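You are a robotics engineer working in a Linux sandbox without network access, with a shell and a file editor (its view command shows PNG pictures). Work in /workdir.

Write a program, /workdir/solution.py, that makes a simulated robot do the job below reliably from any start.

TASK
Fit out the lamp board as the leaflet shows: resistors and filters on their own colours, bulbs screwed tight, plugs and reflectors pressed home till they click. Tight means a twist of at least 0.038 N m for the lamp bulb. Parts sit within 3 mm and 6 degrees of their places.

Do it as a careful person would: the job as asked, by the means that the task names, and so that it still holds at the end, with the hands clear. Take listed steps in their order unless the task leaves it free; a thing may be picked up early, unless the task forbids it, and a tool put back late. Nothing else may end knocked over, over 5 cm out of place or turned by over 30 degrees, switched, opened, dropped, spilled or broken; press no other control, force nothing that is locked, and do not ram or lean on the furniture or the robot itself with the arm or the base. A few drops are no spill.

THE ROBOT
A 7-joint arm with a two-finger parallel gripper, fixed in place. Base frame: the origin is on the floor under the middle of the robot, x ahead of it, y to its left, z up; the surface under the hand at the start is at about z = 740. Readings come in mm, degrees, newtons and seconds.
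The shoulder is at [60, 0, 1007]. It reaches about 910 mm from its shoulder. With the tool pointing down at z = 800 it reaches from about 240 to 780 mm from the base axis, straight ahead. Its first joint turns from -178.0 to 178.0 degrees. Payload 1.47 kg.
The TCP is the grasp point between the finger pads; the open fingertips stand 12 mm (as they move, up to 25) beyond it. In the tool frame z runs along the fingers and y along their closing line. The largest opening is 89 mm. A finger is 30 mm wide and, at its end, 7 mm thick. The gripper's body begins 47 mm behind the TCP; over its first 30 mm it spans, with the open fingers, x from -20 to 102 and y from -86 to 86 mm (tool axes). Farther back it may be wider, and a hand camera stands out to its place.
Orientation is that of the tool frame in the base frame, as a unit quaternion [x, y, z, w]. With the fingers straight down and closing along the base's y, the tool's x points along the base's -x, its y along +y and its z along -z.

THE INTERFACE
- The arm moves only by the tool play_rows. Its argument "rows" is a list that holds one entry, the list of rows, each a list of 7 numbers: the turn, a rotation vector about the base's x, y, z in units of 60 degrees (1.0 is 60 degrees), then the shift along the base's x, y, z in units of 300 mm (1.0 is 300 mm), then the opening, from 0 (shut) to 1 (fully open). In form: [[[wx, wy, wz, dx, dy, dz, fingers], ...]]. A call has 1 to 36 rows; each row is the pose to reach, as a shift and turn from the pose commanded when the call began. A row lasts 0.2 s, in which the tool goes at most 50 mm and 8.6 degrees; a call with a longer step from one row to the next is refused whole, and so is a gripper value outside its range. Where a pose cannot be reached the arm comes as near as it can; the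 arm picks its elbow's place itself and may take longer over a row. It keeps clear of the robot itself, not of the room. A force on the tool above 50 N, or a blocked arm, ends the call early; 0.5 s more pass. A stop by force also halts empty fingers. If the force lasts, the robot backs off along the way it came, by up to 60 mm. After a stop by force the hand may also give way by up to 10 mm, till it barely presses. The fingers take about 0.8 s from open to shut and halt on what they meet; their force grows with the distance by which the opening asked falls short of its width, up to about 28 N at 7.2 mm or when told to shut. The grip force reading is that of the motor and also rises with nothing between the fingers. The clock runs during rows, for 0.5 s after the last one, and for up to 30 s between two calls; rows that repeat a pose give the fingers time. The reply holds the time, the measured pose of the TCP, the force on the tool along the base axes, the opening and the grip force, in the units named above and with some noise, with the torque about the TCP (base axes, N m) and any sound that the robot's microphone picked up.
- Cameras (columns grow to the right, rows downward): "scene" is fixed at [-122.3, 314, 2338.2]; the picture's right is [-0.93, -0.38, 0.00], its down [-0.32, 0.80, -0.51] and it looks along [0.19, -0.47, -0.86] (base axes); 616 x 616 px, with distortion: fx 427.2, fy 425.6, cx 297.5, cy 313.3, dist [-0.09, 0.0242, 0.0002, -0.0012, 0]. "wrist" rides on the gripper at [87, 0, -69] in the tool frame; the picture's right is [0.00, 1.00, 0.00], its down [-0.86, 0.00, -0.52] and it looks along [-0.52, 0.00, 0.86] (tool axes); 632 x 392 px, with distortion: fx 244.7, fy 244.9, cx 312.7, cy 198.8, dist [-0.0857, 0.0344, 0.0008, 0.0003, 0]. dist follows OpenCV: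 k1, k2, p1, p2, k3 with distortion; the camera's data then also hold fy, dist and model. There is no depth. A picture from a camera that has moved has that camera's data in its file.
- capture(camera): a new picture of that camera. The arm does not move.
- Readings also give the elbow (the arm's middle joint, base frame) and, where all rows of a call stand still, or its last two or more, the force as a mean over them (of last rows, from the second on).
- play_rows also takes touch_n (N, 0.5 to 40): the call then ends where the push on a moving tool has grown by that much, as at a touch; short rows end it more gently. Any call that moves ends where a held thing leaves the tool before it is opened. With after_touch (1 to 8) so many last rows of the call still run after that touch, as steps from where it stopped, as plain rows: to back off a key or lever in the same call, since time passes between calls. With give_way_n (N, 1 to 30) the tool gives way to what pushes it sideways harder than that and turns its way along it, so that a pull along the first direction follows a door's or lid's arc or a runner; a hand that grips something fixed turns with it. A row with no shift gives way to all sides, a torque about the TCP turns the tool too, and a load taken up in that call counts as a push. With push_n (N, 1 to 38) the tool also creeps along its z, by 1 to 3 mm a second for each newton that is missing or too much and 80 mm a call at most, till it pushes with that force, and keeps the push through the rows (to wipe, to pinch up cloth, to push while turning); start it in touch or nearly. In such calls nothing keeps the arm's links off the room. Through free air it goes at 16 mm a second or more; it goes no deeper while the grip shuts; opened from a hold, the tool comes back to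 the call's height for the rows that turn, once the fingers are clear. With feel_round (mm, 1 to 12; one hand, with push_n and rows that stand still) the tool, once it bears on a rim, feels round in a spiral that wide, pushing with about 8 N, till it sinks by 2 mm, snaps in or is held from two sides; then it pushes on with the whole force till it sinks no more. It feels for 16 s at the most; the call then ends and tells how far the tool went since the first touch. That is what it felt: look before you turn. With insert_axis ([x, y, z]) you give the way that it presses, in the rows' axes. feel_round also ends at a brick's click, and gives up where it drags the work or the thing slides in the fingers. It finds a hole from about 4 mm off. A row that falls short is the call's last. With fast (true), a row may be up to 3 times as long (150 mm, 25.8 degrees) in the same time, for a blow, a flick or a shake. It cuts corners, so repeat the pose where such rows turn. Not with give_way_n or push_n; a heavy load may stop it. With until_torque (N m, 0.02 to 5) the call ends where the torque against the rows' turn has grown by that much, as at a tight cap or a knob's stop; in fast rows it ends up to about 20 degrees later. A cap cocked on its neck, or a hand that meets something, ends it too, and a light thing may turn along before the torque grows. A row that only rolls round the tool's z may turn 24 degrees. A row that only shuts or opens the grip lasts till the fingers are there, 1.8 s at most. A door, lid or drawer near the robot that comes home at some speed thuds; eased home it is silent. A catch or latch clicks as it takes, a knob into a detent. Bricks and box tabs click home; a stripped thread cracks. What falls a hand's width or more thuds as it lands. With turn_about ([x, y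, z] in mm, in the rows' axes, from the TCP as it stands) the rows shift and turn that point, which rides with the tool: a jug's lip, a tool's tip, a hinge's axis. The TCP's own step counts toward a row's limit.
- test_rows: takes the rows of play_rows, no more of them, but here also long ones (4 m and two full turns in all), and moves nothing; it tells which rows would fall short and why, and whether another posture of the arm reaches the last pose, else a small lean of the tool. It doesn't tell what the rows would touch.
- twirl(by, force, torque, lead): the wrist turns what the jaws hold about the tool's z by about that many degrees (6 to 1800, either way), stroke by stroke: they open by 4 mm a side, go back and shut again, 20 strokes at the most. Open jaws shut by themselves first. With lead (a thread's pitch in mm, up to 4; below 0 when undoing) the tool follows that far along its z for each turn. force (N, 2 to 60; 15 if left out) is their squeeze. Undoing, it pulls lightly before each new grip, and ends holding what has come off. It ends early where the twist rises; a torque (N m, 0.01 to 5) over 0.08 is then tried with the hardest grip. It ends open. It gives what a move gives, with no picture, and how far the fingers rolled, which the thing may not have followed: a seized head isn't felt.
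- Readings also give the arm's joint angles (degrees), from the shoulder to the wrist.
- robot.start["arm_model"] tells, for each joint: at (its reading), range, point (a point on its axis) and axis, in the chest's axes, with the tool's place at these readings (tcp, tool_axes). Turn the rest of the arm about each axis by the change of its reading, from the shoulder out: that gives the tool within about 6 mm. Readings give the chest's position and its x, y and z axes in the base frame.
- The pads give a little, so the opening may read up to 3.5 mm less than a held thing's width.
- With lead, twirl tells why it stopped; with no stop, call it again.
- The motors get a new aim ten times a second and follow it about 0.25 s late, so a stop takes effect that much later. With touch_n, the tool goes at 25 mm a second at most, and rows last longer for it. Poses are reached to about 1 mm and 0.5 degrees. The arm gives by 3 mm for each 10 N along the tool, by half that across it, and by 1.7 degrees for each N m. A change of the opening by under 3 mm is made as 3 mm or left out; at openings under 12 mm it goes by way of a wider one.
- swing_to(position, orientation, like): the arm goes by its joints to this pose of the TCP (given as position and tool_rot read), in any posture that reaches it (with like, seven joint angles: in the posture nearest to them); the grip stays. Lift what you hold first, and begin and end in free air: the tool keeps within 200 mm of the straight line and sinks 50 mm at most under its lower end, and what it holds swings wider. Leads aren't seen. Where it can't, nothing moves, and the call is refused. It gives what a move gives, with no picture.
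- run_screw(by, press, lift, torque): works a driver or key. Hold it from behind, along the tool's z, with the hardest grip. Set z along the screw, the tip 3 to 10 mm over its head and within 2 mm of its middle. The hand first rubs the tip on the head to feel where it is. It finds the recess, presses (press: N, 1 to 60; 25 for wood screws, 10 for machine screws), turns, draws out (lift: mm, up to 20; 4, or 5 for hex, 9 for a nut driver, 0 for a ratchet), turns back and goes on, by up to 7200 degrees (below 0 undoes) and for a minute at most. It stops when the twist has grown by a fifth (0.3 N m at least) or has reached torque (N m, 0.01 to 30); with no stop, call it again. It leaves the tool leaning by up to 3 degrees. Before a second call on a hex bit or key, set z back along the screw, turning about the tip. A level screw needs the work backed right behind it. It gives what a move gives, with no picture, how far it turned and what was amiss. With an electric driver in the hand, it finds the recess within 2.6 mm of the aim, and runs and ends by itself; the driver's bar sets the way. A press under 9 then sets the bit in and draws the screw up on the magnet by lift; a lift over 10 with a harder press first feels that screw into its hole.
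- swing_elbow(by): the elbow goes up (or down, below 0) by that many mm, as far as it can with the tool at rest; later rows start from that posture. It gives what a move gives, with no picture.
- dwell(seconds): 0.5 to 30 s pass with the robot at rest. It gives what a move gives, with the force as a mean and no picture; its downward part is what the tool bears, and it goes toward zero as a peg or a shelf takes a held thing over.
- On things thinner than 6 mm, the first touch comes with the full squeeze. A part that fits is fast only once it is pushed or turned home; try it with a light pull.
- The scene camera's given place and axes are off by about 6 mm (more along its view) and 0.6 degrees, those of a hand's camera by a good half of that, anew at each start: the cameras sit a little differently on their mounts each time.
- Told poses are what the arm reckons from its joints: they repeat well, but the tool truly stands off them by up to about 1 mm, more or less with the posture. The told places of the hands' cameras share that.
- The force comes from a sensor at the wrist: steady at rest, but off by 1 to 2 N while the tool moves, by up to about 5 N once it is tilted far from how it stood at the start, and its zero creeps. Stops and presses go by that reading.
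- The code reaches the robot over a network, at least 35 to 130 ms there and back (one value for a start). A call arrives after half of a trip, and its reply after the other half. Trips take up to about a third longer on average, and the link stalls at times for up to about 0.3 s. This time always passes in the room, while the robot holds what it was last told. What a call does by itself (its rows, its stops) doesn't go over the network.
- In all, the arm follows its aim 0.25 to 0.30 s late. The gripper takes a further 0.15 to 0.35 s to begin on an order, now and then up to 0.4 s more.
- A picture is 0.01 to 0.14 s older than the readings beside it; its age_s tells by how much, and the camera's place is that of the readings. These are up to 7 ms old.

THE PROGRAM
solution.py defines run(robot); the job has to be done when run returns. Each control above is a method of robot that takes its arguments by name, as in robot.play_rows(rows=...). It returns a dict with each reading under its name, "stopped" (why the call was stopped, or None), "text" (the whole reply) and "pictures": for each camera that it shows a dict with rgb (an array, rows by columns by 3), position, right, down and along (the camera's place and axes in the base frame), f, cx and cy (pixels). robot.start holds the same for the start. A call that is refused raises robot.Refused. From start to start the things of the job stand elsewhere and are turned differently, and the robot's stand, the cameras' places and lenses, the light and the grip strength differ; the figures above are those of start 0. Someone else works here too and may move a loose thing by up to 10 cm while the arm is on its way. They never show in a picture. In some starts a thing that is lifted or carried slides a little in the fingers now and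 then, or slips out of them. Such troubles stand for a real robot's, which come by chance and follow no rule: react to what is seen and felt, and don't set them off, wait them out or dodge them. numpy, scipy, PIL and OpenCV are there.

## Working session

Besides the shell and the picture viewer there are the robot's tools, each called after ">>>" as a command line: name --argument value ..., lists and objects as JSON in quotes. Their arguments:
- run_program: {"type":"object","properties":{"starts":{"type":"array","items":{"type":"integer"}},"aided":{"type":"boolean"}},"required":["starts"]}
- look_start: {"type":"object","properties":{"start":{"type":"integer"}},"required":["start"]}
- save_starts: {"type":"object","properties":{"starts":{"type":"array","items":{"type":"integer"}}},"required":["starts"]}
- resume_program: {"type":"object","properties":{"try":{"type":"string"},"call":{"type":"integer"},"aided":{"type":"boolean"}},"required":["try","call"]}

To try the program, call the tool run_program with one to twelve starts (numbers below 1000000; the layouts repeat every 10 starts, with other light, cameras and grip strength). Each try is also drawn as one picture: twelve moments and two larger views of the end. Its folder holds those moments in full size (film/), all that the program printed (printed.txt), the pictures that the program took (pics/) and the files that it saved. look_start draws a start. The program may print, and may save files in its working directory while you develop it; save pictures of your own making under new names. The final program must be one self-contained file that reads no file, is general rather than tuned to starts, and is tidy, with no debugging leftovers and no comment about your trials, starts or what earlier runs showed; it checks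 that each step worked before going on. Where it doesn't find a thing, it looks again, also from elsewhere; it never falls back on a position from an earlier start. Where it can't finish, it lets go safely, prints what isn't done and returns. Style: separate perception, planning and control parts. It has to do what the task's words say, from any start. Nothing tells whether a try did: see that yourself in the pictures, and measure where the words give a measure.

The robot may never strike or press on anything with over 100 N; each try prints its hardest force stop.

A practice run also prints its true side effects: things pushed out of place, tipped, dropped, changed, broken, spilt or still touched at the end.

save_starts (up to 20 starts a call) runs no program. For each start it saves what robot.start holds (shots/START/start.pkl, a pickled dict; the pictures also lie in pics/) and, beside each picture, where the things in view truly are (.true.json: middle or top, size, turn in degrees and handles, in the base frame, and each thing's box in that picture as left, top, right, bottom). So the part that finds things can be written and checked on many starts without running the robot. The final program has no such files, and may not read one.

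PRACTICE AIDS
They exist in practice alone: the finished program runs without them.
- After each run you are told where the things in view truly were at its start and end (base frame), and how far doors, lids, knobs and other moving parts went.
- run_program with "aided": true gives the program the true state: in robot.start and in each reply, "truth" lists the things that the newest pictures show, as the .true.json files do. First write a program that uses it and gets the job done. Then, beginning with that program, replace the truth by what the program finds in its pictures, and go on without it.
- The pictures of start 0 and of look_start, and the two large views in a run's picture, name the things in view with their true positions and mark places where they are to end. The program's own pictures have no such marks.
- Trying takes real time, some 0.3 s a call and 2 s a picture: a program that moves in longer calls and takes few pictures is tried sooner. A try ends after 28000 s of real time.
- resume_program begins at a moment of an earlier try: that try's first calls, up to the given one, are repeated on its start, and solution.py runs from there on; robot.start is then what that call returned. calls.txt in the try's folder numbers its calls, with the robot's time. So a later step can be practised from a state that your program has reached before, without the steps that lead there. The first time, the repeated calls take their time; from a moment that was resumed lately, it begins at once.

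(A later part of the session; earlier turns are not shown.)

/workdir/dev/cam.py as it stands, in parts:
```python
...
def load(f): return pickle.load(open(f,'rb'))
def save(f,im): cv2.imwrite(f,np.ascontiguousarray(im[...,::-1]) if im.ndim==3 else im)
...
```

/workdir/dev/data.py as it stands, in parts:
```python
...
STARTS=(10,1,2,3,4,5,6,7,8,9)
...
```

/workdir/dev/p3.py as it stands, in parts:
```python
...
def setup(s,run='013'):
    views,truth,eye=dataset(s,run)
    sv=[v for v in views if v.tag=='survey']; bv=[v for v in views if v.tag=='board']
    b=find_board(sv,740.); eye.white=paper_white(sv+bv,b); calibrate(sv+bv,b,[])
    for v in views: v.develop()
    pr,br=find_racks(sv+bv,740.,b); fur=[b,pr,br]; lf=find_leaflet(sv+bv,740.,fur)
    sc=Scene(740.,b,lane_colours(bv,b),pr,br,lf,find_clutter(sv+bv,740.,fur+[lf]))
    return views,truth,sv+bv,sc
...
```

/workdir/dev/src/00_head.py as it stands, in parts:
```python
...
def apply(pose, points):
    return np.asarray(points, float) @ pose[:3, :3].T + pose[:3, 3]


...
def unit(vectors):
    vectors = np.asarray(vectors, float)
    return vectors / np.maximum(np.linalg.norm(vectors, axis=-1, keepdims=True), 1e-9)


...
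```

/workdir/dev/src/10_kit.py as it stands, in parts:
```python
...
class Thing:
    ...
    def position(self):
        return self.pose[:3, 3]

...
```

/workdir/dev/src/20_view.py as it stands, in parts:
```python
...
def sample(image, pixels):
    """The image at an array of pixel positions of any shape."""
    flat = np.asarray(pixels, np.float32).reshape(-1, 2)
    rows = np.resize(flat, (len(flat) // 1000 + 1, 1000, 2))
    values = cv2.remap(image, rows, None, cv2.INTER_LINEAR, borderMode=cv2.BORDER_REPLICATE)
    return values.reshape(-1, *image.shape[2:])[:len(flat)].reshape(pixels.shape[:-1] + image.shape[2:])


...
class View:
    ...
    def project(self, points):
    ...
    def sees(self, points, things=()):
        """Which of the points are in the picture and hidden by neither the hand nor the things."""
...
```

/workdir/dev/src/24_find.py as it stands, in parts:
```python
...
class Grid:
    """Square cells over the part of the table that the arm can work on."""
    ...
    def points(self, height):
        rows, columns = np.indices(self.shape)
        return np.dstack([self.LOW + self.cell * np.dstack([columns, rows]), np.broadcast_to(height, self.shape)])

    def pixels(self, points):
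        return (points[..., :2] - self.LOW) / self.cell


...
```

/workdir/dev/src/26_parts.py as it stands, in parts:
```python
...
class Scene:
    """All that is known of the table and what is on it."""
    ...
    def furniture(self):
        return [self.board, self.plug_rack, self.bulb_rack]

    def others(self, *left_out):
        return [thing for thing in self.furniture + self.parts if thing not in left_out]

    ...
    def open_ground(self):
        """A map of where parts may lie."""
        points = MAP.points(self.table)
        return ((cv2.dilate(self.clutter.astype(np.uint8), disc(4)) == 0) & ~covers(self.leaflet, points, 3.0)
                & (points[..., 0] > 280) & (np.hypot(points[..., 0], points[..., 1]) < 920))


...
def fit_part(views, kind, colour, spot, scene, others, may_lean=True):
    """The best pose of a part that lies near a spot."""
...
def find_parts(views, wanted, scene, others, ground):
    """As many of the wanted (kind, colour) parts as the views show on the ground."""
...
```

```bash
cd /workdir; cat dev/src/26_parts.py; cat dev/collect.py; cat dev/data.py; cat dev/p3.py
```

```text
# ======================================================================================
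# Perception: the parts
# ======================================================================================

KIT = ([(REFLECTOR, "white")] * 3 + [(kind, colour) for colour in COLOURS for kind in (FILTER, PLUG)]
       + [(PLUG, "black")] * 3 + [(BULB, "white")] * 3)
LEAST_MATCH = 0.33


@dataclass
class Scene:
    """All that is known of the table and what is on it."""

    table: float
    board: Thing
    lanes: tuple
    plug_rack: Thing
    bulb_rack: Thing
    leaflet: Thing
    clutter: np.ndarray
    parts: list = field(default_factory=list)

    @property
    def furniture(self):
        return [self.board, self.plug_rack, self.bulb_rack]

    def others(self, *left_out):
        return [thing for thing in self.furniture + self.parts if thing not in left_out]

    def floor(self, points):
        """The points on the tops under these points."""
        heights = np.full(points.shape[:-1], self.table)
        for thing in self.furniture:
            heights[covers(thing, points)] = thing.position[2]
        return np.concatenate([points[..., :2], heights[..., None]], -1)

    def seats(self):
        """The poses of plugs that stand in the rack."""
        return [self.plug_rack.pose @ shift(x, y, PLUG.body[:, 2].max()) @ turn("z", 90) for x, y in RACK_SEATS]

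    def sockets(self):
        """The poses of plugs that are home in the board."""
        return [self.board.pose @ shift(x, y, PLUG.body[:, 2].max()) @ turn("z", 90)
                for y in (RESISTOR_Y, LINK_Y) for x in LANES]

    def open_ground(self):
        """A map of where parts may lie."""
        points = MAP.points(self.table)
        return ((cv2.dilate(self.clutter.astype(np.uint8), disc(4)) == 0) & ~covers(self.leaflet, points, 3.0)
                & (points[..., 0] > 280) & (np.hypot(points[..., 0], points[..., 1]) < 920))


def best_views(views, point, others, count):
    """The views that show a point from nearest and steepest."""
    def coarseness(view):
        way = view.origin - point
        return np.linalg.norm(way) ** 3 / way[2] ** 2
    return sorted((view for view in views if view.sees(point[None], others)[0]), key=coarseness)[:count]


def best_shift(views, thing, others):
    """How well the thing's silhouette can be laid on edges by a small level shift, and that pose."""
    shifts = line_marks(np.arange(-10, 11, 2.5), np.arange(-10, 11, 2.5), (1, 0))[:, :3]
    total, count = np.zeros(len(shifts)), 5 * len(views)
    for view in views:
        points, normals = view.outline(apply(thing.pose, thing.kind.body), 28)
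        points = points + shifts[:, None]
        shown = view.sees_plainly(points + 1.8 * normals, others)
        inner, outer = view.read(thing.colour, np.array([points - 1.8 * normals, points + 1.8 * normals]))
        total += np.sum(np.clip(inner - outer, -0.5, 0.9) * shown, axis=1)
        count += shown.sum(1)
    scores = total / count
    return scores.max(), moved(thing.pose, shifts[scores.argmax()])


def fullness(views, thing, others):
    """The share of the thing's silhouette that is filled with its colour."""
    filled = []
    for view in views:
        points, normals = view.outline(apply(thing.pose, thing.kind.body), 24)
        inner = np.vstack([thing.position + share * (points - thing.position) for share in (0.3, 0.55, 0.8)])
        inner = inner[view.sees(inner, others)]
        ground = np.median(view.read(thing.colour, points + 3 * normals))
        filled.extend(np.clip((view.read(thing.colour, inner) - ground) / 0.3, 0, 1) * (view.read("wood", inner) < 0.8))
    return float(np.mean(filled)) if filled else 0.0


def fit_body(views, thing, others, freedom=ON_LEVEL, reaches=(4.5, 3.0, 2.2)):
    fitted = refine(views, thing, others, freedom, reaches)
    if thing.kind is not REFLECTOR:
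        fitted.match *= fullness(views, fitted, others)
    return fitted


def tail_evidence(views, thing, others):
    """How clearly the pictures show a part's pins or screw where its pose puts them, 0 to 1."""
    total, count = 0.0, 6
    for view, piece in itertools.product(views, thing.kind.pieces[1:]):
        middle, radius = piece.mean(0), np.ptp(piece[:, 0]) / 2
        axis = apply(thing.pose, middle + np.linspace(-4, 3, 6)[:, None] * UP)
        body = cv2.convexHull(view.project(apply(thing.pose, thing.kind.body)).astype(np.float32))
        shown = view.sees(axis, others)
        shown &= [cv2.pointPolygonTest(body, pixel, True) < -1.5 for pixel in view.project(axis).tolist()]
        across = unit(np.cross(thing.pose[:3, 2], axis[0] - view.origin))
        profiles = view.read("white", axis[shown, None] + np.linspace(-1, 1, 9)[:, None] * (radius + 2.5) * across)
        total += np.minimum(np.abs(np.diff(profiles, 2)).mean(1) / 0.7, 1).sum()
        count += shown.sum()
    return total / count


def fit_part(views, kind, colour, spot, scene, others, may_lean=True):
    """The best pose of a part that lies near a spot."""
    spot = scene.floor(spot)
    views = best_views(views, spot + 14 * UP, others, 3)
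    if not views:
        return Thing(kind, colour, frame(spot), 0.0)

    def best_of(about_x, about_y, height=None):
        rest = turn("x", about_x) @ turn("y", about_y)
        height = height or -apply(rest, kind.corners)[:, 2].min()
        span = 1 if kind.round and about_x % 180 == 0 else 180 if kind is PLUG and about_x % 90 == 0 else 360
        tries = [best_shift(views, Thing(kind, colour, shift(*spot + height * UP) @ turn("z", yaw) @ rest), others)
                 for yaw in range(0, span, 15)]
        return Thing(kind, colour, max(tries, key=lambda attempt: attempt[0])[1])

    def is_propped(fit):
        corners = apply(fit.pose, kind.corners)
        return ((corners - scene.floor(corners))[:, 2].min() > -5 and corners[:, 2].min() < spot[2] + 5
                and any(covers(other, corners, 5.0).any() for other in others))

    fits = [fit_body(views, best_of(*rest), others) for rest in kind.rests
            if kind is not BULB or rest[0] == 90 or spot[2] > scene.table]
    best = max(fits, key=lambda fit: fit.match + 0.1 * (kind is FILTER and fit.tilt < 1))
    if may_lean and kind in (PLUG, BULB) and len(views) > 1 and best.match < 0.55:
        starts = fits + [best_of(tilt, 0) for tilt in (35, 60, 120, 145) if kind is PLUG]
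        leaning = [fit_body(views, start, others, FREE, (6, 5, 4, 3, 3, 2.2)) for start in starts]
        best = max([best] + [fit for fit in leaning if fit.match > best.match + 0.12 and is_propped(fit)],
                   key=lambda fit: fit.match)
    return right_way_round(views, best, scene, others) if kind in (PLUG, BULB) else best


def right_way_round(views, part, scene, others):
    """The part with its pins or screw at the end where they truly are."""
    flipped = part.at(part.pose @ turn("x", 180), part.match)
    if part.tilt < 15:
        in_holes = part.kind is BULB or any(distance(part.pose, seat) < 9 for seat in scene.seats() + scene.sockets())
        return part if in_holes else flipped
    if part.kind is BULB:
        flipped = fit_body(views, flipped, others)
    ev=[tail_evidence(views, fit, others) + fit.match for fit in (part,flipped)]; part.ev=flipped.ev=sorted(ev)
    return max((part, flipped), key=lambda fit: tail_evidence(views, fit, others) + fit.match)


def capsule_map(views, points, others):
    """A mosaic of how much each place looks like a bulb: pale, and darker on all sides."""
    total, count = np.zeros(MAP.shape, np.float32), np.full(MAP.shape, 0.3, np.float32)
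    core, surround = [(-6, 0), (0, 0), (6, 0)], [(-20, 0), (20, 0), (-7, -11), (7, -11), (-7, 11), (7, 11)]
    for view in views:
        flat = cv2.GaussianBlur(view.read("white", points), (0, 0), 0.5)
        best = np.zeros_like(flat)
        for yaw in range(0, 180, 20):
            shifted = [cv2.warpAffine(flat, np.c_[np.eye(2), turn("z", yaw)[:2, :2] @ spot / MAP.cell], MAP.shape[::-1])
                       for spot in core + surround]
            best = np.maximum(best, np.mean(shifted[:3], 0) - np.max(shifted[3:], 0))
        weight = view.sees_plainly(points, others) * unit(view.origin - points)[..., 2] ** 4
        total += weight * np.minimum(best, 1.5) * (view.read("wood", points) < 0.8)
        count += weight
    return total / count


def likely_spots(views, kind, colour, scene, others, ground):
    """The places on the ground where the views show something of a part's look."""
    floor = scene.floor(MAP.points(0))
    if kind is REFLECTOR:
        ring = cv2.circle(np.zeros((21, 21), np.float32), (10, 10), 7, 1.0)
        image = cv2.filter2D(mosaic(views, "bright line", floor + 52 * UP), -1, ring / ring.sum()) / 0.18
    elif kind is BULB:
        image = cv2.GaussianBlur(capsule_map(views, floor + 11 * UP, others), (0, 0), 0.7) / 0.25
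    else:
        image = np.clip(mosaic(views, colour, floor + 11 * UP, others), 0, 1)
        image = cv2.GaussianBlur(image, (0, 0), 4.0 if kind is FILTER else 2.0) / 0.45
    image *= ground
    found = (image >= cv2.dilate(image, disc(4))) & (image > 1)
    return floor[found][np.argsort(-image[found])[:9]]


def overlap(a, b):
    """Whether two parts are too near each other to be two things."""
    return distance(a.pose, b.pose) < 0.9 * (a.kind.boxes[1][0].min() + b.kind.boxes[1][0].min()) or any(
        np.all(np.abs(apply(inverse(p.pose), q.position)) < p.kind.boxes[1][0] + 2) for p, q in ((a, b), (b, a)))


def find_parts(views, wanted, scene, others, ground):
    """As many of the wanted (kind, colour) parts as the views show on the ground."""
    wanted, found = list(wanted), []
    for colour, is_reflector in dict.fromkeys((colour, kind is REFLECTOR) for kind, colour in wanted):
        fits = []
        for kind in dict.fromkeys(k for k, c in wanted if c == colour and (k is REFLECTOR) == is_reflector):
            for spot in likely_spots(views, kind, colour, scene, others + found, ground):
                if is_reflector:
                    fits.append(refine(views, Thing(kind, colour, shift(*spot + 26 * UP)), others))
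                else:
                    fits.append(fit_part(views, kind, colour, spot, scene, others + found, may_lean=False))
        for fit in sorted(fits, key=lambda fit: -fit.match):
            parts = [thing for thing in others + found if thing not in scene.furniture]
            if fit.match > LEAST_MATCH and (fit.kind, colour) in wanted and not any(overlap(fit, part) for part in parts):
                wanted.remove((fit.kind, colour))
                found.append(fit)
    return found
import pickle
def run(robot):
    k=Kinematics(robot.start); st={'o':robot.start}; views=[]; seen={}
    def swing(T):
        q,ok=k.solve(T)
        if not ok[0]: return False
        try: st['o']=robot.swing_to(position=T[:3,3].tolist(),orientation=Rotation.from_matrix(T[:3,:3]).as_quat().tolist(),like=q[0].tolist())
        except robot.Refused as e: print('refused',e); return False
        if st['o']['stopped']: print('stop',st['o']['stopped'])
        return True
    def snap(tag):
        o=robot.capture(camera='wrist'); r={a:b for a,b in st['o'].items() if a not in('pictures','truth')}
        views.append(dict(tag=tag,pic=o['pictures']['wrist'],reading=r))
        for t in o['truth']: seen[(t['name'],tuple(np.round(np.array(t['centre'])/15)))]=t
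    def cam_pose(cam,yaw,lean):
        T=hand_turn(yaw,lean); T[:3,3]=np.array(cam)-T[:3,:3]@[87,0,-69]; return T
    def aimed(c,yaw,lean,d):
        T=hand_turn(yaw,lean); return cam_pose(np.array(c)-d*(T[:3,:3]@[-.517,0,.856]),yaw,lean)
    swing(shift(450,0,1000)@hand_turn(0))
    for x,y,z,lean in ((470,0,1050,25),(450,-300,1050,25),(660,-330,1020,31),(680,-110,1020,31),(680,110,1020,31),(660,330,1020,31),(450,300,1050,25)):
        print(swing(cam_pose((x,y,z),k.azimuth((x,y)),lean)),end=' '); snap('survey')
    b=[t for t in seen.values() if t['name']=='lamp board'][0]; c=np.array([*b['centre'][:2],772.])
    for yaw in (-135,-45,45,135):
        for lean in (0,10,20):
            if swing(aimed(c,k.azimuth(c)+yaw,lean,220)): snap('board'); break
    parts=sorted([t for t in seen.values() if 'plug'==t['name'][-4:] or t['name']=='lamp bulb'],key=lambda t:-t['centre'][1])
    for i,t in enumerate(parts):
        c=np.array(t['centre'],float); az=k.azimuth(c)
        for s in ((1,-1) if i%2 else (-1,1)):
            for yaw,lean in ((50,12),(45,20),(35,25),(25,31),(15,35)):
                T=aimed(c,az+s*yaw,lean,225); T[:2,3]+=s*25*np.array([-np.sin(np.radians(az)),np.cos(np.radians(az))])
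                if swing(T): snap(('part',t['name'],t['centre'])); break
            else: print('no view',t)
    pickle.dump(dict(views=views,truth=list(seen.values())),open('data.pkl','wb'))
    print(len(parts),len(views))
import sys,pickle,time; sys.path.insert(0,'/workdir/dev')
import glob
exec(''.join(open(f).read() for f in sorted(glob.glob('/workdir/dev/src/*.py'))))
from cam import load,save,grid as tile
np.set_printoptions(precision=2,suppress=True,linewidth=200)
STARTS=(10,1,2,3,4,5,6,7,8,9)
def dataset(s,run='013'):
    d=load(f'/workdir/runs/{run}_start{s}/data.pkl'); eye=Eye(); views=[]
    for v in d['views']:
        w=View(v['pic'],v['reading']['finger_gap'],eye); w.tag=v['tag']
        if views and np.linalg.norm(views[-1].origin-w.origin)<1: continue
        views.append(w)
    return views,d['truth'],eye
def yaw_of(p): return heading(p[:3,0])
def draw(view,things,scale=1,pieces=True):
    im=cv2.resize(view.rgb,None,fx=scale,fy=scale,interpolation=cv2.INTER_CUBIC)
    for t in things:
        for k,p in enumerate(t.kind.pieces):
            px=(view.project(apply(t.pose,p))+.5)*scale-.5
            cv2.polylines(im,[cv2.convexHull((np.clip(px,-3000,6000)*8).astype(np.int32))],True,(255,0,255) if k==0 else (0,255,255),1,cv2.LINE_AA,3)
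    return im
from data import *
def setup(s,run='013'):
    views,truth,eye=dataset(s,run)
    sv=[v for v in views if v.tag=='survey']; bv=[v for v in views if v.tag=='board']
    b=find_board(sv,740.); eye.white=paper_white(sv+bv,b); calibrate(sv+bv,b,[])
    for v in views: v.develop()
    pr,br=find_racks(sv+bv,740.,b); fur=[b,pr,br]; lf=find_leaflet(sv+bv,740.,fur)
    sc=Scene(740.,b,lane_colours(bv,b),pr,br,lf,find_clutter(sv+bv,740.,fur+[lf]))
    return views,truth,sv+bv,sc
NAMES={REFLECTOR:lambda c:'reflector tube',FILTER:lambda c:c+' filter',BULB:lambda c:'lamp bulb',PLUG:lambda c:'link plug' if c=='black' else c+' resistor plug'}
def judge(f,truth):
    r=min((t for t in truth if t['name']==NAMES[f.kind](f.colour)),key=lambda t:np.linalg.norm(f.position[:2]-t['centre'][:2]))
    c=apply(f.pose,(f.kind.corners.min(0)+f.kind.corners.max(0))/2); e=np.linalg.norm(c-r['centre'])
    ye=wrap(heading(-f.pose[:3,2])-r['yaw']) if abs(f.tilt-90)<1 else 0
    bad=e>4.5 or abs(ye)>8 or abs(f.tilt-r['tilt'])>6 or f.match<.45
    return bad,f"{f.colour[:3]}{f.kind.name[:4]} m{f.match:.2f} d{np.diff(getattr(f,'ev',[0,0]))[0]:.2f} "+(f"e{e:.1f} y{ye:.0f} t{f.tilt:.0f}/{r['tilt']}" if e<25 else f'FALSE{f.position[:2].round()}')
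def crop(v,f,k=3): return cv2.getRectSubPix(draw(v,[f],k),(156,156),tuple(map(float,v.project(f.position)*k+1)))
if __name__=='__main__':
  ims=[]
  for s in (list(map(int,sys.argv[1:])) or STARTS):
    t0=time.time(); views,truth,vs,sc=setup(s); t1=time.time()
    sc.parts=find_parts(vs,KIT,sc,sc.furniture,sc.open_ground()); print('==',s,len(sc.parts),f'{t1-t0:.1f}s {time.time()-t1:.1f}s',' | '.join(judge(f,truth)[1] for f in sc.parts if judge(f,truth)[0]))
    out=[];D=[];M=[]
    for f in list(sc.parts):
        cv=[v for v in views if v.tag[0]=='part' and np.linalg.norm(f.position[:2]-v.tag[2][:2])<14]
        if cv:
            g=fit_part(cv,f.kind,f.colour,f.position,sc,sc.others(f)); bad,txt=judge(g,truth); D.append(np.diff(getattr(g,'ev',[0,9]))[0]); M.append(g.match)
            if bad: out.append(txt); ims+=[crop(v,g) for v in cv]
    print('   close:',len(M),f'min m {min(M):.2f} d',np.sort(D)[:3],' | '.join(out))
  save('a.png',tile(ims[:96],12))
```

```bash
cd /workdir; cat dev/exp.py; ls dev runs; cat dev/list_truth.py; ls shots | head -30
```

```text
np.set_printoptions(precision=1,suppress=True,linewidth=200)
def tip(g): return np.interp(g,[0,8,16,24,34,40,50,70,89],[24.9,25.5,25.7,25.7,25.1,24.7,23.5,19.2,12.6])
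def show(tag,o):
    ex={k:v for k,v in o.items() if k not in('stopped','text','time','position','tool_rot','contact_force','moment','finger_gap','grasp_force','joint angles','elbow','chest position','chest axes','truth','pictures',"joints allow a turn about the tool's z of") and not k.startswith('stopped in')}
    print(tag,o.get('time'),o.get('position'),'F',o.get('contact_force'),'M',o.get('moment'),'gap',o.get('finger_gap'),o.get('grasp_force'),(o['stopped'] or '')[:90],ex or '')
def truth(a,name,tag=None):
    o=a.snap(tag); 
    print('   T',[(t['centre'],t['yaw'],t['tilt']) for t in o.get('truth',[]) if name in t['name'] and np.linalg.norm(np.array(t['centre'])-a.p)<70])
def rel(a,d,n=1,hold=0,**kw):
    rows=[[0,0,0,*(np.array(d)*k/n/300),a.g] for k in range(1,n+1)]; rows+=[rows[-1]]*hold
    a.last=a.r.play_rows(rows=[[list(map(float,r)) for r in rows]],**kw); return a.last
def grip(a,g):
    a.g=g/89; return rel(a,[0,0,0],1,1)
def fine(a,p,R):
    for i in range(3):
        o=a.go(p,R,hold=1)
        if np.linalg.norm(a.p-p)<0.25: break
    return o
def jgo(a,k,p,R):
    q0=np.array(a.last['joint angles']); q1,e=k.ik(np.array(p,float),R); n=int(np.ceil(np.abs(q1-q0).max()/3))+1
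    ps=[k.fk(q0+(q1-q0)*i/n)[:2] for i in range(n+1)]
    for s in range(0,n,36):
        p0,R0=(a.p,a.R)
        rows=[[*(Rot.from_matrix(R@R0.T).as_rotvec(degrees=True)/60),*((p-p0)/300),a.g] for p,R in ps[s+1:s+37]]
        a.last=a.r.play_rows(rows=[[list(map(float,r)) for r in rows]])
    print('   jgo',q1,a.last['joint angles'],round(e,4)); return a.last
BC=np.array([589.6,-58.7,770]); BR=Rz(-88.61)
def board(x,y,z=0): return BC+BR@np.array([x,y,z])
def press(a,fmax=38):
    F0=np.array(rel(a,[0,0,0],1,2)['mean force']); o=rel(a,[0,0,-12],8,touch_n=3); show('touch',o); F=np.array(o['contact_force'])-F0; tot=np.zeros(3)
    for i in range(10):
        d=np.r_[F[:2]*0.35,-4.]; d[:2]-=1.0*a.p[:2]/np.linalg.norm(a.p[:2]); tot+=d
        o=rel(a,d,2,2); F=np.array(o['mean force'])-F0; show('press',o)
        if 'heard' in o or F[2]>fmax: break
    rel(a,-tot+[0,0,3],4,1)
dev:
a.png
b.png
ba3.pkl
ba4.pkl
base.py
board.npy
build.py
c.png
cam.py
collect.py
core0.py
data.py
exp.py
exp8.py
kin.py
list_truth.py
p1.py
p2.py
p3.py
p4.py
p5.py
sheet.py
sheet2.py
src
t1.py
t2.py
w_a.png
w_b.png

runs:
002_start1
003_start1
004_start1
005_start1
006_start1
007_start1
008_start1
009_start1
010_start1
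011_start1
012_start0
013_start1
013_start10
013_start2
013_start3
013_start4
013_start5
013_start6
013_start7
013_start8
013_start9
import json,pickle,sys
for s in map(int,sys.argv[1:]):
    d=pickle.load(open(f'shots/{s}/start.pkl','rb'))
    print('=== start',s,d['position'],d['joint angles'], d['chest position'])
    w=d['pictures']['wrist']; print('  wrist f',w['f'],w['cx'],w['cy'],w['dist'],w['rgb'].shape, w['position']-d['position'], w['along'])
    t={}
    for c in('scene','wrist'):
        for th in json.load(open(f'shots/{s}/pics/000_{c}.true.json'))['things']:
            t[(th['name'],tuple(th.get('centre',())))]=th
    for k in sorted(t):
        th=t[k]
        if 'filter' in k[0] or 'refl' in k[0]: continue
        print('   ',' '.join(f'{b}' if a in('name','centre') else f'{a}={b}' for a,b in th.items() if a not in('box','size','foot_top_z')))
0
1
10
11
12
13
14
15
16
17
18
19
2
3
4
5
6
7
8
9
```

View /workdir/start0/pics/000_scene.png

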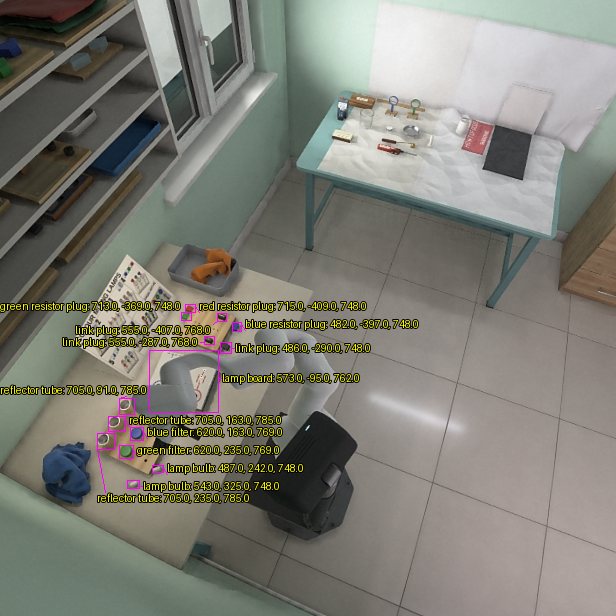

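```bash
cd /workdir/dev; cat base.py | head -70; cat cam.py; cat > cache.py <<'E'
from p3 import *
import pickle
out={}
for s in STARTS:
    views,truth,vs,sc=setup(s)
    sc.parts=find_parts(vs,KIT,sc,sc.furniture,sc.open_ground())
    for i,f in enumerate(list(sc.parts)):
        cv=[v for v in views if v.tag[0]=='part' and np.linalg.norm(f.position[:2]-v.tag[2][:2])<14]
        if cv: sc.parts[i]=fit_part(cv,f.kind,f.colour,f.position,sc,sc.others(f))
    ser=lambda t:(t.kind.name,t.colour,t.pose,t.match)
    pts=Grid(2.0).points(752.)
    tot=np.zeros(pts.shape); cnt=np.zeros(pts.shape[:2])
    for v in vs:
        w=v.sees(pts,sc.furniture[:0])*unit(v.origin-pts)[...,2]**12
        tot+=w[...,None]*sample(v.rgb,v.project(pts)); cnt+=w
    out[s]=dict(board=ser(sc.board),lanes=sc.lanes,pr=ser(sc.plug_rack),br=ser(sc.bulb_rack),lf=ser(sc.leaflet),clutter=sc.clutter,parts=[ser(p) for p in sc.parts],mos=(tot/(cnt[...,None]+1e-9)).astype(np.uint8),truth=truth)
pickle.dump(out,open('scenes.pkl','wb'))
E
time python cache.py
```

```text
import numpy as np, pickle
from scipy.spatial.transform import Rotation as Rot
DOWN = np.array([[-1.,0,0],[0,1,0],[0,0,-1]])
def Rz(a): return Rot.from_euler('z',a,degrees=True).as_matrix()
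def Ry(a): return Rot.from_euler('y',a,degrees=True).as_matrix()
def Rx(a): return Rot.from_euler('x',a,degrees=True).as_matrix()
class Arm:
    def __init__(s,robot):
        s.r=robot; s.last=robot.start; s.g=min(1,robot.start['finger_gap']/89); s.n=0
    @property
    def p(s): return np.array(s.last['position'],float)
    @property
    def R(s): return Rot.from_quat(s.last['tool_rot']).as_matrix()
    def go(s,p=None,R=None,g=None,step=45,astep=8,hold=0,**kw):
        p=s.p if p is None else np.array(p,float); R=s.R if R is None else R
        if g is not None: s.g=g/89
        d=p-s.p; w=Rot.from_matrix(R@s.R.T).as_rotvec(degrees=True)
        n=int(max(1,np.ceil(np.linalg.norm(d)/step),np.ceil(np.linalg.norm(w)/astep)))
        rows=[[*(w*k/n/60),*(d*k/n/300),s.g] for k in range(1,n+1)]
        rows+=[rows[-1]]*hold
        s.last=s.r.play_rows(rows=[[list(map(float,r)) for r in rows]],**kw)
        return s.last
    def snap(s,name=None):
        o=s.r.capture(camera='wrist'); 
        if name: pickle.dump(o,open(name+'.pkl','wb'))
        return o
import numpy as np, cv2, pickle
from scipy.spatial.transform import Rotation as Rot
class Cam:
    def __init__(s,pic,corr=None):
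        s.rgb=pic['rgb']; s.R=Rot.from_matrix(np.array([pic['right'],pic['down'],pic['along']]).T).as_matrix(); s.p=np.array(pic['position'],float)
        s.K=np.array([[pic['f'],0,pic['cx']],[0,pic['fy'],pic['cy']],[0,0,1]]); s.d=np.array(pic['dist'],float)
        if corr is not None:
            s.p=s.p+s.R@corr[:3]; s.R=s.R@Rot.from_rotvec(corr[3:6],degrees=True).as_matrix()
    def proj(s,P):
        c=(np.asarray(P,float)-s.p)@s.R; x=c[...,0]/c[...,2]; y=c[...,1]/c[...,2]; r=x*x+y*y; k1,k2,p1,p2,k3=s.d
        g=1+r*(k1+r*(k2+r*k3))
        return np.stack([s.K[0,0]*(x*g+2*p1*x*y+p2*(r+2*x*x))+s.K[0,2], s.K[1,1]*(y*g+p1*(r+2*y*y)+2*p2*x*y)+s.K[1,2]],-1)
    def ray(s,uv):
        n=cv2.undistortPointsIter(np.asarray(uv,float).reshape(-1,1,2),s.K,s.d,None,None,(3,50,1e-9)).reshape(-1,2)
        return np.c_[n,np.ones(len(n))]@s.R.T
    def onplane(s,uv,z):
        r=s.ray(uv); return s.p+r*((z-s.p[2])/r[:,2])[:,None]
    def ortho(s,o,ex,ey,nx,ny):
        i,j=np.meshgrid(np.arange(nx),np.arange(ny)); P=np.array(o)+i[...,None]*np.array(ex)+j[...,None]*np.array(ey)
        uv=s.proj(P).astype(np.float32); return cv2.remap(s.rgb,uv[...,0],uv[...,1],cv2.INTER_CUBIC)
def load(f): return pickle.load(open(f,'rb'))
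def save(f,im): cv2.imwrite(f,np.ascontiguousarray(im[...,::-1]) if im.ndim==3 else im)
def grid(ims,n):
    ims=list(ims)
    while len(ims)%n: ims.append(np.zeros_like(ims[0]))
    return np.vstack([np.hstack(ims[i:i+n]) for i in range(0,len(ims),n)])
real	2m6.092s
user	2m43.547s
sys	0m0.650s
```

```bash
cd /workdir/dev; cat > scenes.py <<'E'
from data import *
import pickle
S=pickle.load(open('/workdir/dev/scenes.pkl','rb'))
KINDS={k.name:k for k in (BOARD,PLUG_RACK,BULB_RACK,LEAFLET,PLUG,BULB,FILTER,REFLECTOR)}
def th(t): return Thing(KINDS[t[0]],*t[1:])
def scene(s):
    d=S[s]; return Scene(740.,th(d['board']),d['lanes'],th(d['pr']),th(d['br']),th(d['lf']),d['clutter'],[th(p) for p in d['parts']])
def topview(s,sc=None,extra=()):
    sc=sc or scene(s); g=Grid(2.0); im=S[s]['mos'].copy()
    cl=cv2.resize(sc.clutter.astype(np.uint8),g.shape[::-1],interpolation=0)
    cv2.drawContours(im,cv2.findContours(cl,cv2.RETR_LIST,1)[0],-1,(255,0,0),1)
    for t in sc.furniture+sc.parts+[sc.leaflet]:
        for p in t.kind.pieces[:4 if t.kind is not LEAFLET else 1]:
            cv2.polylines(im,[cv2.convexHull(np.round(g.pixels(apply(t.pose,p))).astype(np.int32))],True,(255,0,255),1)
    for p in extra: cv2.polylines(im,[cv2.convexHull(np.round(g.pixels(p)).astype(np.int32))],True,(0,255,255),1)
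    im=np.ascontiguousarray(np.transpose(im,(1,0,2))[::-1,::-1][30:380])
    cv2.putText(im,str(s),(5,20),0,.7,(0,0,0),2); return im
if __name__=='__main__':
    save('a.png',tile([topview(s) for s in STARTS[:9]],3)); save('b.png',topview(9))
E
python scenes.py
```

```text
(no output)
```

View /workdir/dev/a.png

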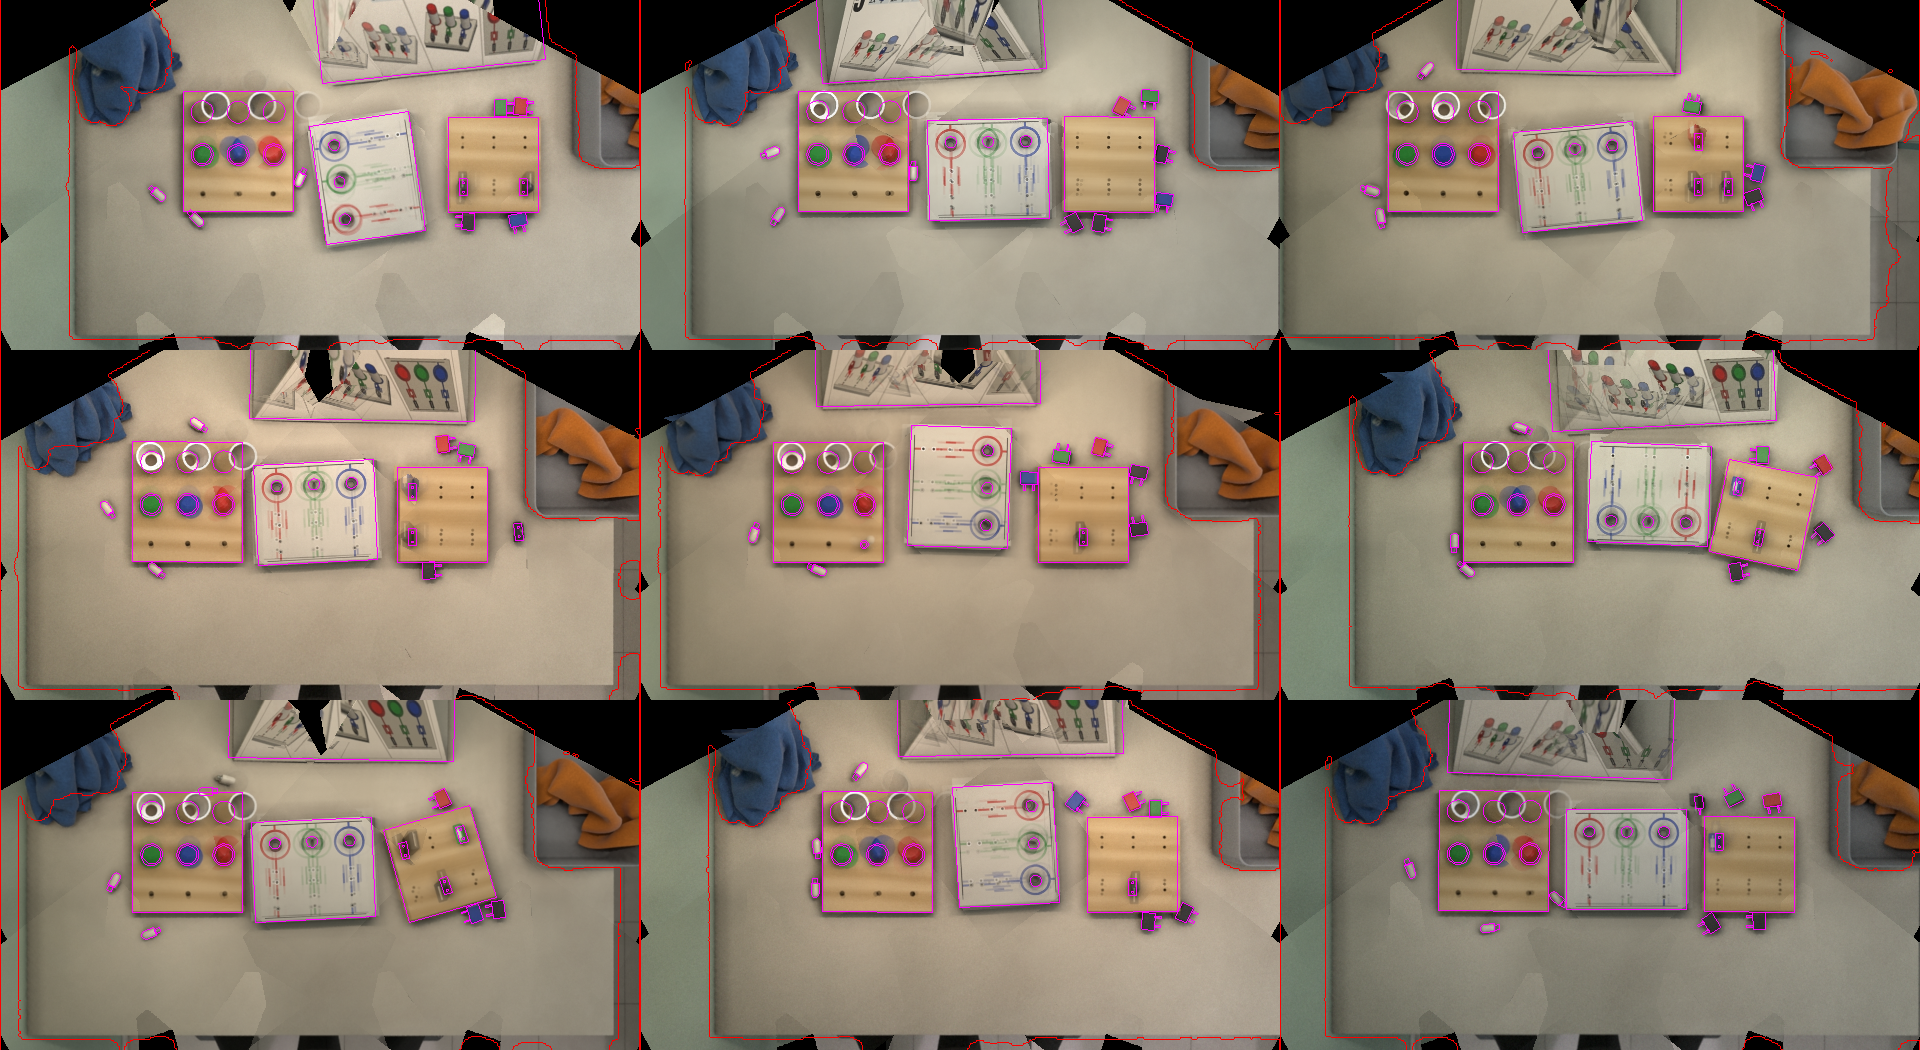

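```bash
cd /workdir; python - <<'E'
import pickle,numpy as np
np.set_printoptions(precision=1,suppress=True,linewidth=200)
d=pickle.load(open('shots/1/start.pkl','rb'))
print(d.keys()); m=d['arm_model']
for k,v in m.items(): print(k,np.array(v).round(2).tolist())
for s in range(10):
    d=pickle.load(open(f'shots/{s}/start.pkl','rb')); print(d['position'],d['tool_rot'],d['joint angles'],d['chest position'])
E
grep -h -i -E "strokes|twist" runs/00[67]_start1/printed.txt | cut -c1-420 | head -8; grep -h -E "^(press|touch)" runs/010_start1/printed.txt | cut -c1-220 | head -24
```

```text
dict_keys(['stopped', 'text', 'time', 'position', 'tool_rot', 'contact_force', 'moment', 'finger_gap', 'grasp_force', 'joint angles', 'elbow', 'chest position', 'chest axes', 'pictures', 'arm_model'])
at [-42.06, -13.0, 7.61, 110.91, 1.84, 81.94, 145.24]
range [[-175.0, 175.0], [-116.0, 118.0], [-175.0, 175.0], [-3.0, 181.0], [-175.0, 175.0], [-95.0, 178.0], [-175.0, 175.0]]
point [[60.0, 0.0, 0.0], [60.0, 0.0, 0.0], [11.1, 44.2, 285.5], [53.4, 15.3, 297.2], [341.8, -182.9, 326.1], [341.8, -182.9, 326.1], [404.2, -226.3, 229.2]]
axis [[0.0, 0.0, 1.0], [0.67, 0.74, 0.0], [-0.17, 0.15, 0.97], [0.57, 0.82, -0.03], [0.81, -0.57, -0.14], [0.57, 0.82, 0.0], [0.0, 0.0, -1.0]]
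twirl 79.0 [645.7, -57.5, 821.2] F [-0.1, 0.0, 0.1] M [0.01, -0.02, 0.0] gap 0.0 22.4 the jaws are shut, and hold nothing {'mean force': [0.01, -0.16, 0.2], 'fingers rolled': 0.0, 'strokes': 0}
strokes: 0
twirl 81.2 [645.7, -57.5, 821.2] F [0.2, 0.0, 0.4] M [0.01, 0.03, -0.01] gap 0.0 21.9 the jaws are shut, and hold nothing {'mean force': [0.01, -0.14, 0.22], 'fingers rolled': 0.0, 'strokes': 0}
strokes: 0
twirl 83.3 [645.7, -57.4, 821.2] F [0.0, -0.1, 0.3] M [0.03, 0.0, 0.0] gap 0.0 22.8 the jaws are shut, and hold nothing {'mean force': [0.01, -0.12, 0.22], 'fingers rolled': 0.0, 'strokes': 0}
strokes: 0
twirl 122.8 [645.9, -57.4, 820.1] F [0.1, -0.1, 0.3] M [0.02, 0.01, 0.0] gap 24.0 0.0  {'mean force': [0.04, -0.18, 0.25], 'fingers rolled': 720.0, 'strokes': 5}
strokes: 5
touch 205.9 [645.5, -58.2, 849.9] F [-0.3, -0.2, 0.8] M [0.04, -0.03, -0.01] gap 29.9 0.4 stopped in row 7: the force on the tool changed by as much as was asked; the commanded pos 
press 207.3 [645.5, -58.0, 849.8] F [-0.1, -0.4, 5.8] M [0.04, 0.05, 0.0] gap 29.9 0.2  {'mean force': [-0.36, -0.31, 5.75]}
press 208.7 [645.6, -58.1, 849.6] F [-1.3, 0.2, 10.8] M [0.07, 0.09, 0.0] gap 29.9 0.7  {'mean force': [-1.26, 0.11, 11.0]}
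press 210.1 [645.4, -58.1, 849.5] F [-1.9, -0.3, 16.5] M [0.12, 0.16, 0.01] gap 30.4 0.9  {'mean force': [-1.88, -0.08, 16.33]}
press 212.2 [645.0, -57.4, 847.6] F [0.1, 0.4, 18.4] M [0.07, 0.16, -0.11] gap 33.2 4.8  {'mean force': [-1.38, 0.1, 19.39], 'heard': 'snap'}
touch 350.9 [571.3, -59.0, 820.1] F [-0.1, 0.3, 0.2] M [-0.04, -0.02, 0.01] gap 0.0 22.2  
press 352.3 [570.8, -58.2, 816.6] F [-0.3, 0.2, 0.6] M [-0.03, -0.05, 0.0] gap 0.0 22.2  {'mean force': [-0.08, 0.19, 0.41]}
press 353.6 [569.4, -58.4, 812.0] F [-0.3, 0.0, 0.4] M [0.01, -0.05, 0.0] gap 0.0 22.7  {'mean force': [-0.09, 0.04, 0.37]}
press 355.0 [568.3, -58.1, 808.0] F [-0.2, 0.1, 0.3] M [-0.01, -0.03, 0.01] gap 0.0 22.8  {'mean force': [-0.11, 0.08, 0.36]}
press 356.4 [567.6, -58.3, 804.5] F [0.0, 0.1, 0.6] M [-0.01, 0.0, 0.0] gap 0.0 22.1  {'mean force': [-0.11, 0.01, 0.5]}
press 357.8 [566.4, -58.1, 800.2] F [0.1, 0.1, 0.5] M [0.0, 0.01, 0.0] gap 0.0 22.3  {'mean force': [-0.12, 0.13, 0.45]}
press 359.2 [565.5, -57.6, 796.9] F [0.0, 0.1, 0.1] M [0.0, 0.0, 0.01] gap 0.0 22.7  {'mean force': [0.0, 0.11, 0.27]}
press 360.6 [565.0, -57.9, 795.8] F [-2.6, 0.8, 6.0] M [0.03, -0.07, 0.01] gap 0.0 22.8  {'mean force': [-2.68, 0.92, 6.04]}
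press 362.0 [565.0, -57.9, 795.8] F [-2.1, 0.8, 12.1] M [0.05, 0.19, -0.02] gap 0.0 22.6  {'mean force': [-1.83, 0.86, 11.94]}
press 363.6 [565.0, -57.9, 795.9] F [-2.7, 0.8, 18.3] M [0.0, 0.27, 0.0] gap 0.0 22.7  {'mean force': [-2.48, 0.56, 18.23]}
press 365.0 [564.9, -57.9, 795.9] F [-3.3, 0.3, 24.4] M [0.05, 0.42, 0.0] gap 0.0 22.8  {'mean force': [-3.29, 0.33, 24.56]}Traceback (most recent call last):
  File "<stdin>", line 5, in <module>
numpy._core._exceptions._UFuncOutputCastingError: Cannot cast ufunc 'multiply' output from dtype('float64') to dtype('bool') with casting rule 'same_kind'
```

```bash
cd /workdir; ls dev/src; python - <<'E'
import pickle,numpy as np
d=pickle.load(open('shots/1/start.pkl','rb'))
m=d['arm_model']
for k,v in list(m.items())[4:]: print(k,v)
for s in range(10):
    d=pickle.load(open(f'shots/{s}/start.pkl','rb')); print(d['position'],d['tool_rot'],d['joint angles'],d['chest position'])
E
grep -h -i -E "twist" runs/00[67]_start1/printed.txt | cut -c1-520 | head -3; grep -h -o "stopped in row.*" runs/0*/printed.txt | cut -c1-330 | sort | uniq | awk 'length>150' | head -5; head -30 runs/010_start1/calls.txt | cut -c1-160 | tail -8
```

```text
00_head.py
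10_kit.py
20_view.py
22_fit.py
24_find.py
26_parts.py
30_kin.py
slides [False, False, False, False, False, False, False]
tcp [404.5, -226.1, 79.4]
tool_axes [[-1.0, 0.0025, -0.0016], [0.0025, 1.0, 0.0013], [0.0016, 0.0013, -1.0]]
[365.9, 139.5, 1092.6] [0.0, 1.0, 0.0, 0.0] [68.6, -33.8, -31.3, 121.5, -16.8, 88.3, -137.7] [-0.1, -0.1, 1007.0]
[404.5, -225.9, 1086.5] [0.001, 1.0, 0.001, 0.001] [-42.1, -13.0, 7.6, 110.9, 1.8, 81.9, 145.2] [0.1, -0.0, 1007.0]
[458.9, -63.6, 1068.6] [0.0, 1.0, 0.0, 0.0] [-94.5, -44.0, 59.2, 112.8, 36.7, 92.8, 137.9] [0.1, -0.2, 1007.0]
[337.1, 331.4, 1025.8] [0.001, 1.0, 0.0, 0.0] [49.1, -8.9, 0.9, 116.9, 0.2, 72.0, -129.9] [-0.2, -0.1, 1007.0]
[378.7, -99.0, 1087.3] [0.001, 1.0, 0.0, 0.0] [-91.3, -50.4, 45.2, 120.8, 33.6, 98.1, 126.7] [-0.1, 0.1, 1006.9]
[456.0, -187.2, 1000.7] [0.001, 1.0, 0.0, 0.0] [-42.6, -7.5, 16.5, 119.3, 2.3, 68.0, 152.9] [0.1, 0.0, 1007.0]
[411.2, -212.5, 1022.9] [0.0, 1.0, 0.0, 0.0] [-40.1, -13.2, 8.1, 121.4, 2.0, 71.6, 147.2] [0.1, -0.0, 1007.1]
[483.8, 225.9, 990.4] [0.0, 1.0, 0.0, 0.0] [21.0, 1.2, 7.2, 111.7, -0.2, 67.1, -151.8] [0.1, 0.1, 1006.8]
[453.8, -90.7, 1047.5] [0.001, 1.0, 0.0, 0.0] [-97.5, -44.3, 60.5, 116.1, 37.4, 89.7, 134.0] [-0.1, 0.0, 1007.2]
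[456.7, -252.8, 1071.0] [0.001, 1.0, 0.0, 0.0] [-32.5, -1.7, 0.0, 101.8, 0.0, 79.9, 147.5] [-0.0, 0.2, 1007.0]
twirl 158.9 [646.0, -57.1, 818.6] F [0.2, -0.1, 0.3] M [0.03, 0.02, -0.01] gap 23.1 0.0 the twist at the wrist rose to the torque asked for {'mean force': [0.08, -0.21, 0.39], 'fingers rolled': 339.0, 'strokes': 5}
stopped: the twist at the wrist rose to the torque asked for
twirl 171.3 [646.0, -57.2, 818.6] F [-0.3, -0.2, 0.2] M [0.05, -0.05, -0.01] gap 24.5 0.0 the twist at the wrist rose to the torque asked for {'mean force': [-0.08, -0.2, 0.21], 'fingers rolled': 1.0, 'strokes': 2}
stopped in row 12: the force on the tool changed by as much as was asked; the commanded pose now lies on the row's line, as far along as the tool got [379.8, 0.0, 765.1] [0.2, 0.1, 0.4] [0.0, 0.03, 0.0]
stopped in row 12: the force on the tool changed by as much as was asked; the commanded pose now lies on the row's line, as far along as the tool got [380.0, -0.3, 764.9] [0.1, -0.1, 0.2] [0.04, 0.01, -0.01]
stopped in row 12: the force on the tool changed by as much as was asked; the commanded pose now lies on the row's line, as far along as the tool got [380.3, -0.2, 764.7] [-0.3, 0.0, 0.3] [0.02, -0.03, 0.0]
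stopped in row 12: the force on the tool changed by as much as was asked; the commanded pose now lies on the row's line, as far along as the tool got [380.3, -0.4, 763.5] [0.1, -0.2, 0.6] [0.04, 0.0, 0.0]
stopped in row 12: the force on the tool changed by as much as was asked; the commanded pose now lies on the row's line, as far along as the tool got [380.4, -0.2, 765.6] [-0.1, -0.1, 0.4] [0.02, -0.02, 0.01]
23 27.8 s capture
24 30.4 s play_rows
25 34.7 s play_rows
26 36.1 s play_rows
27 37.1 s play_rows
28 37.2 s capture
29 42.9 s swing_to
30 42.9 s capture
```

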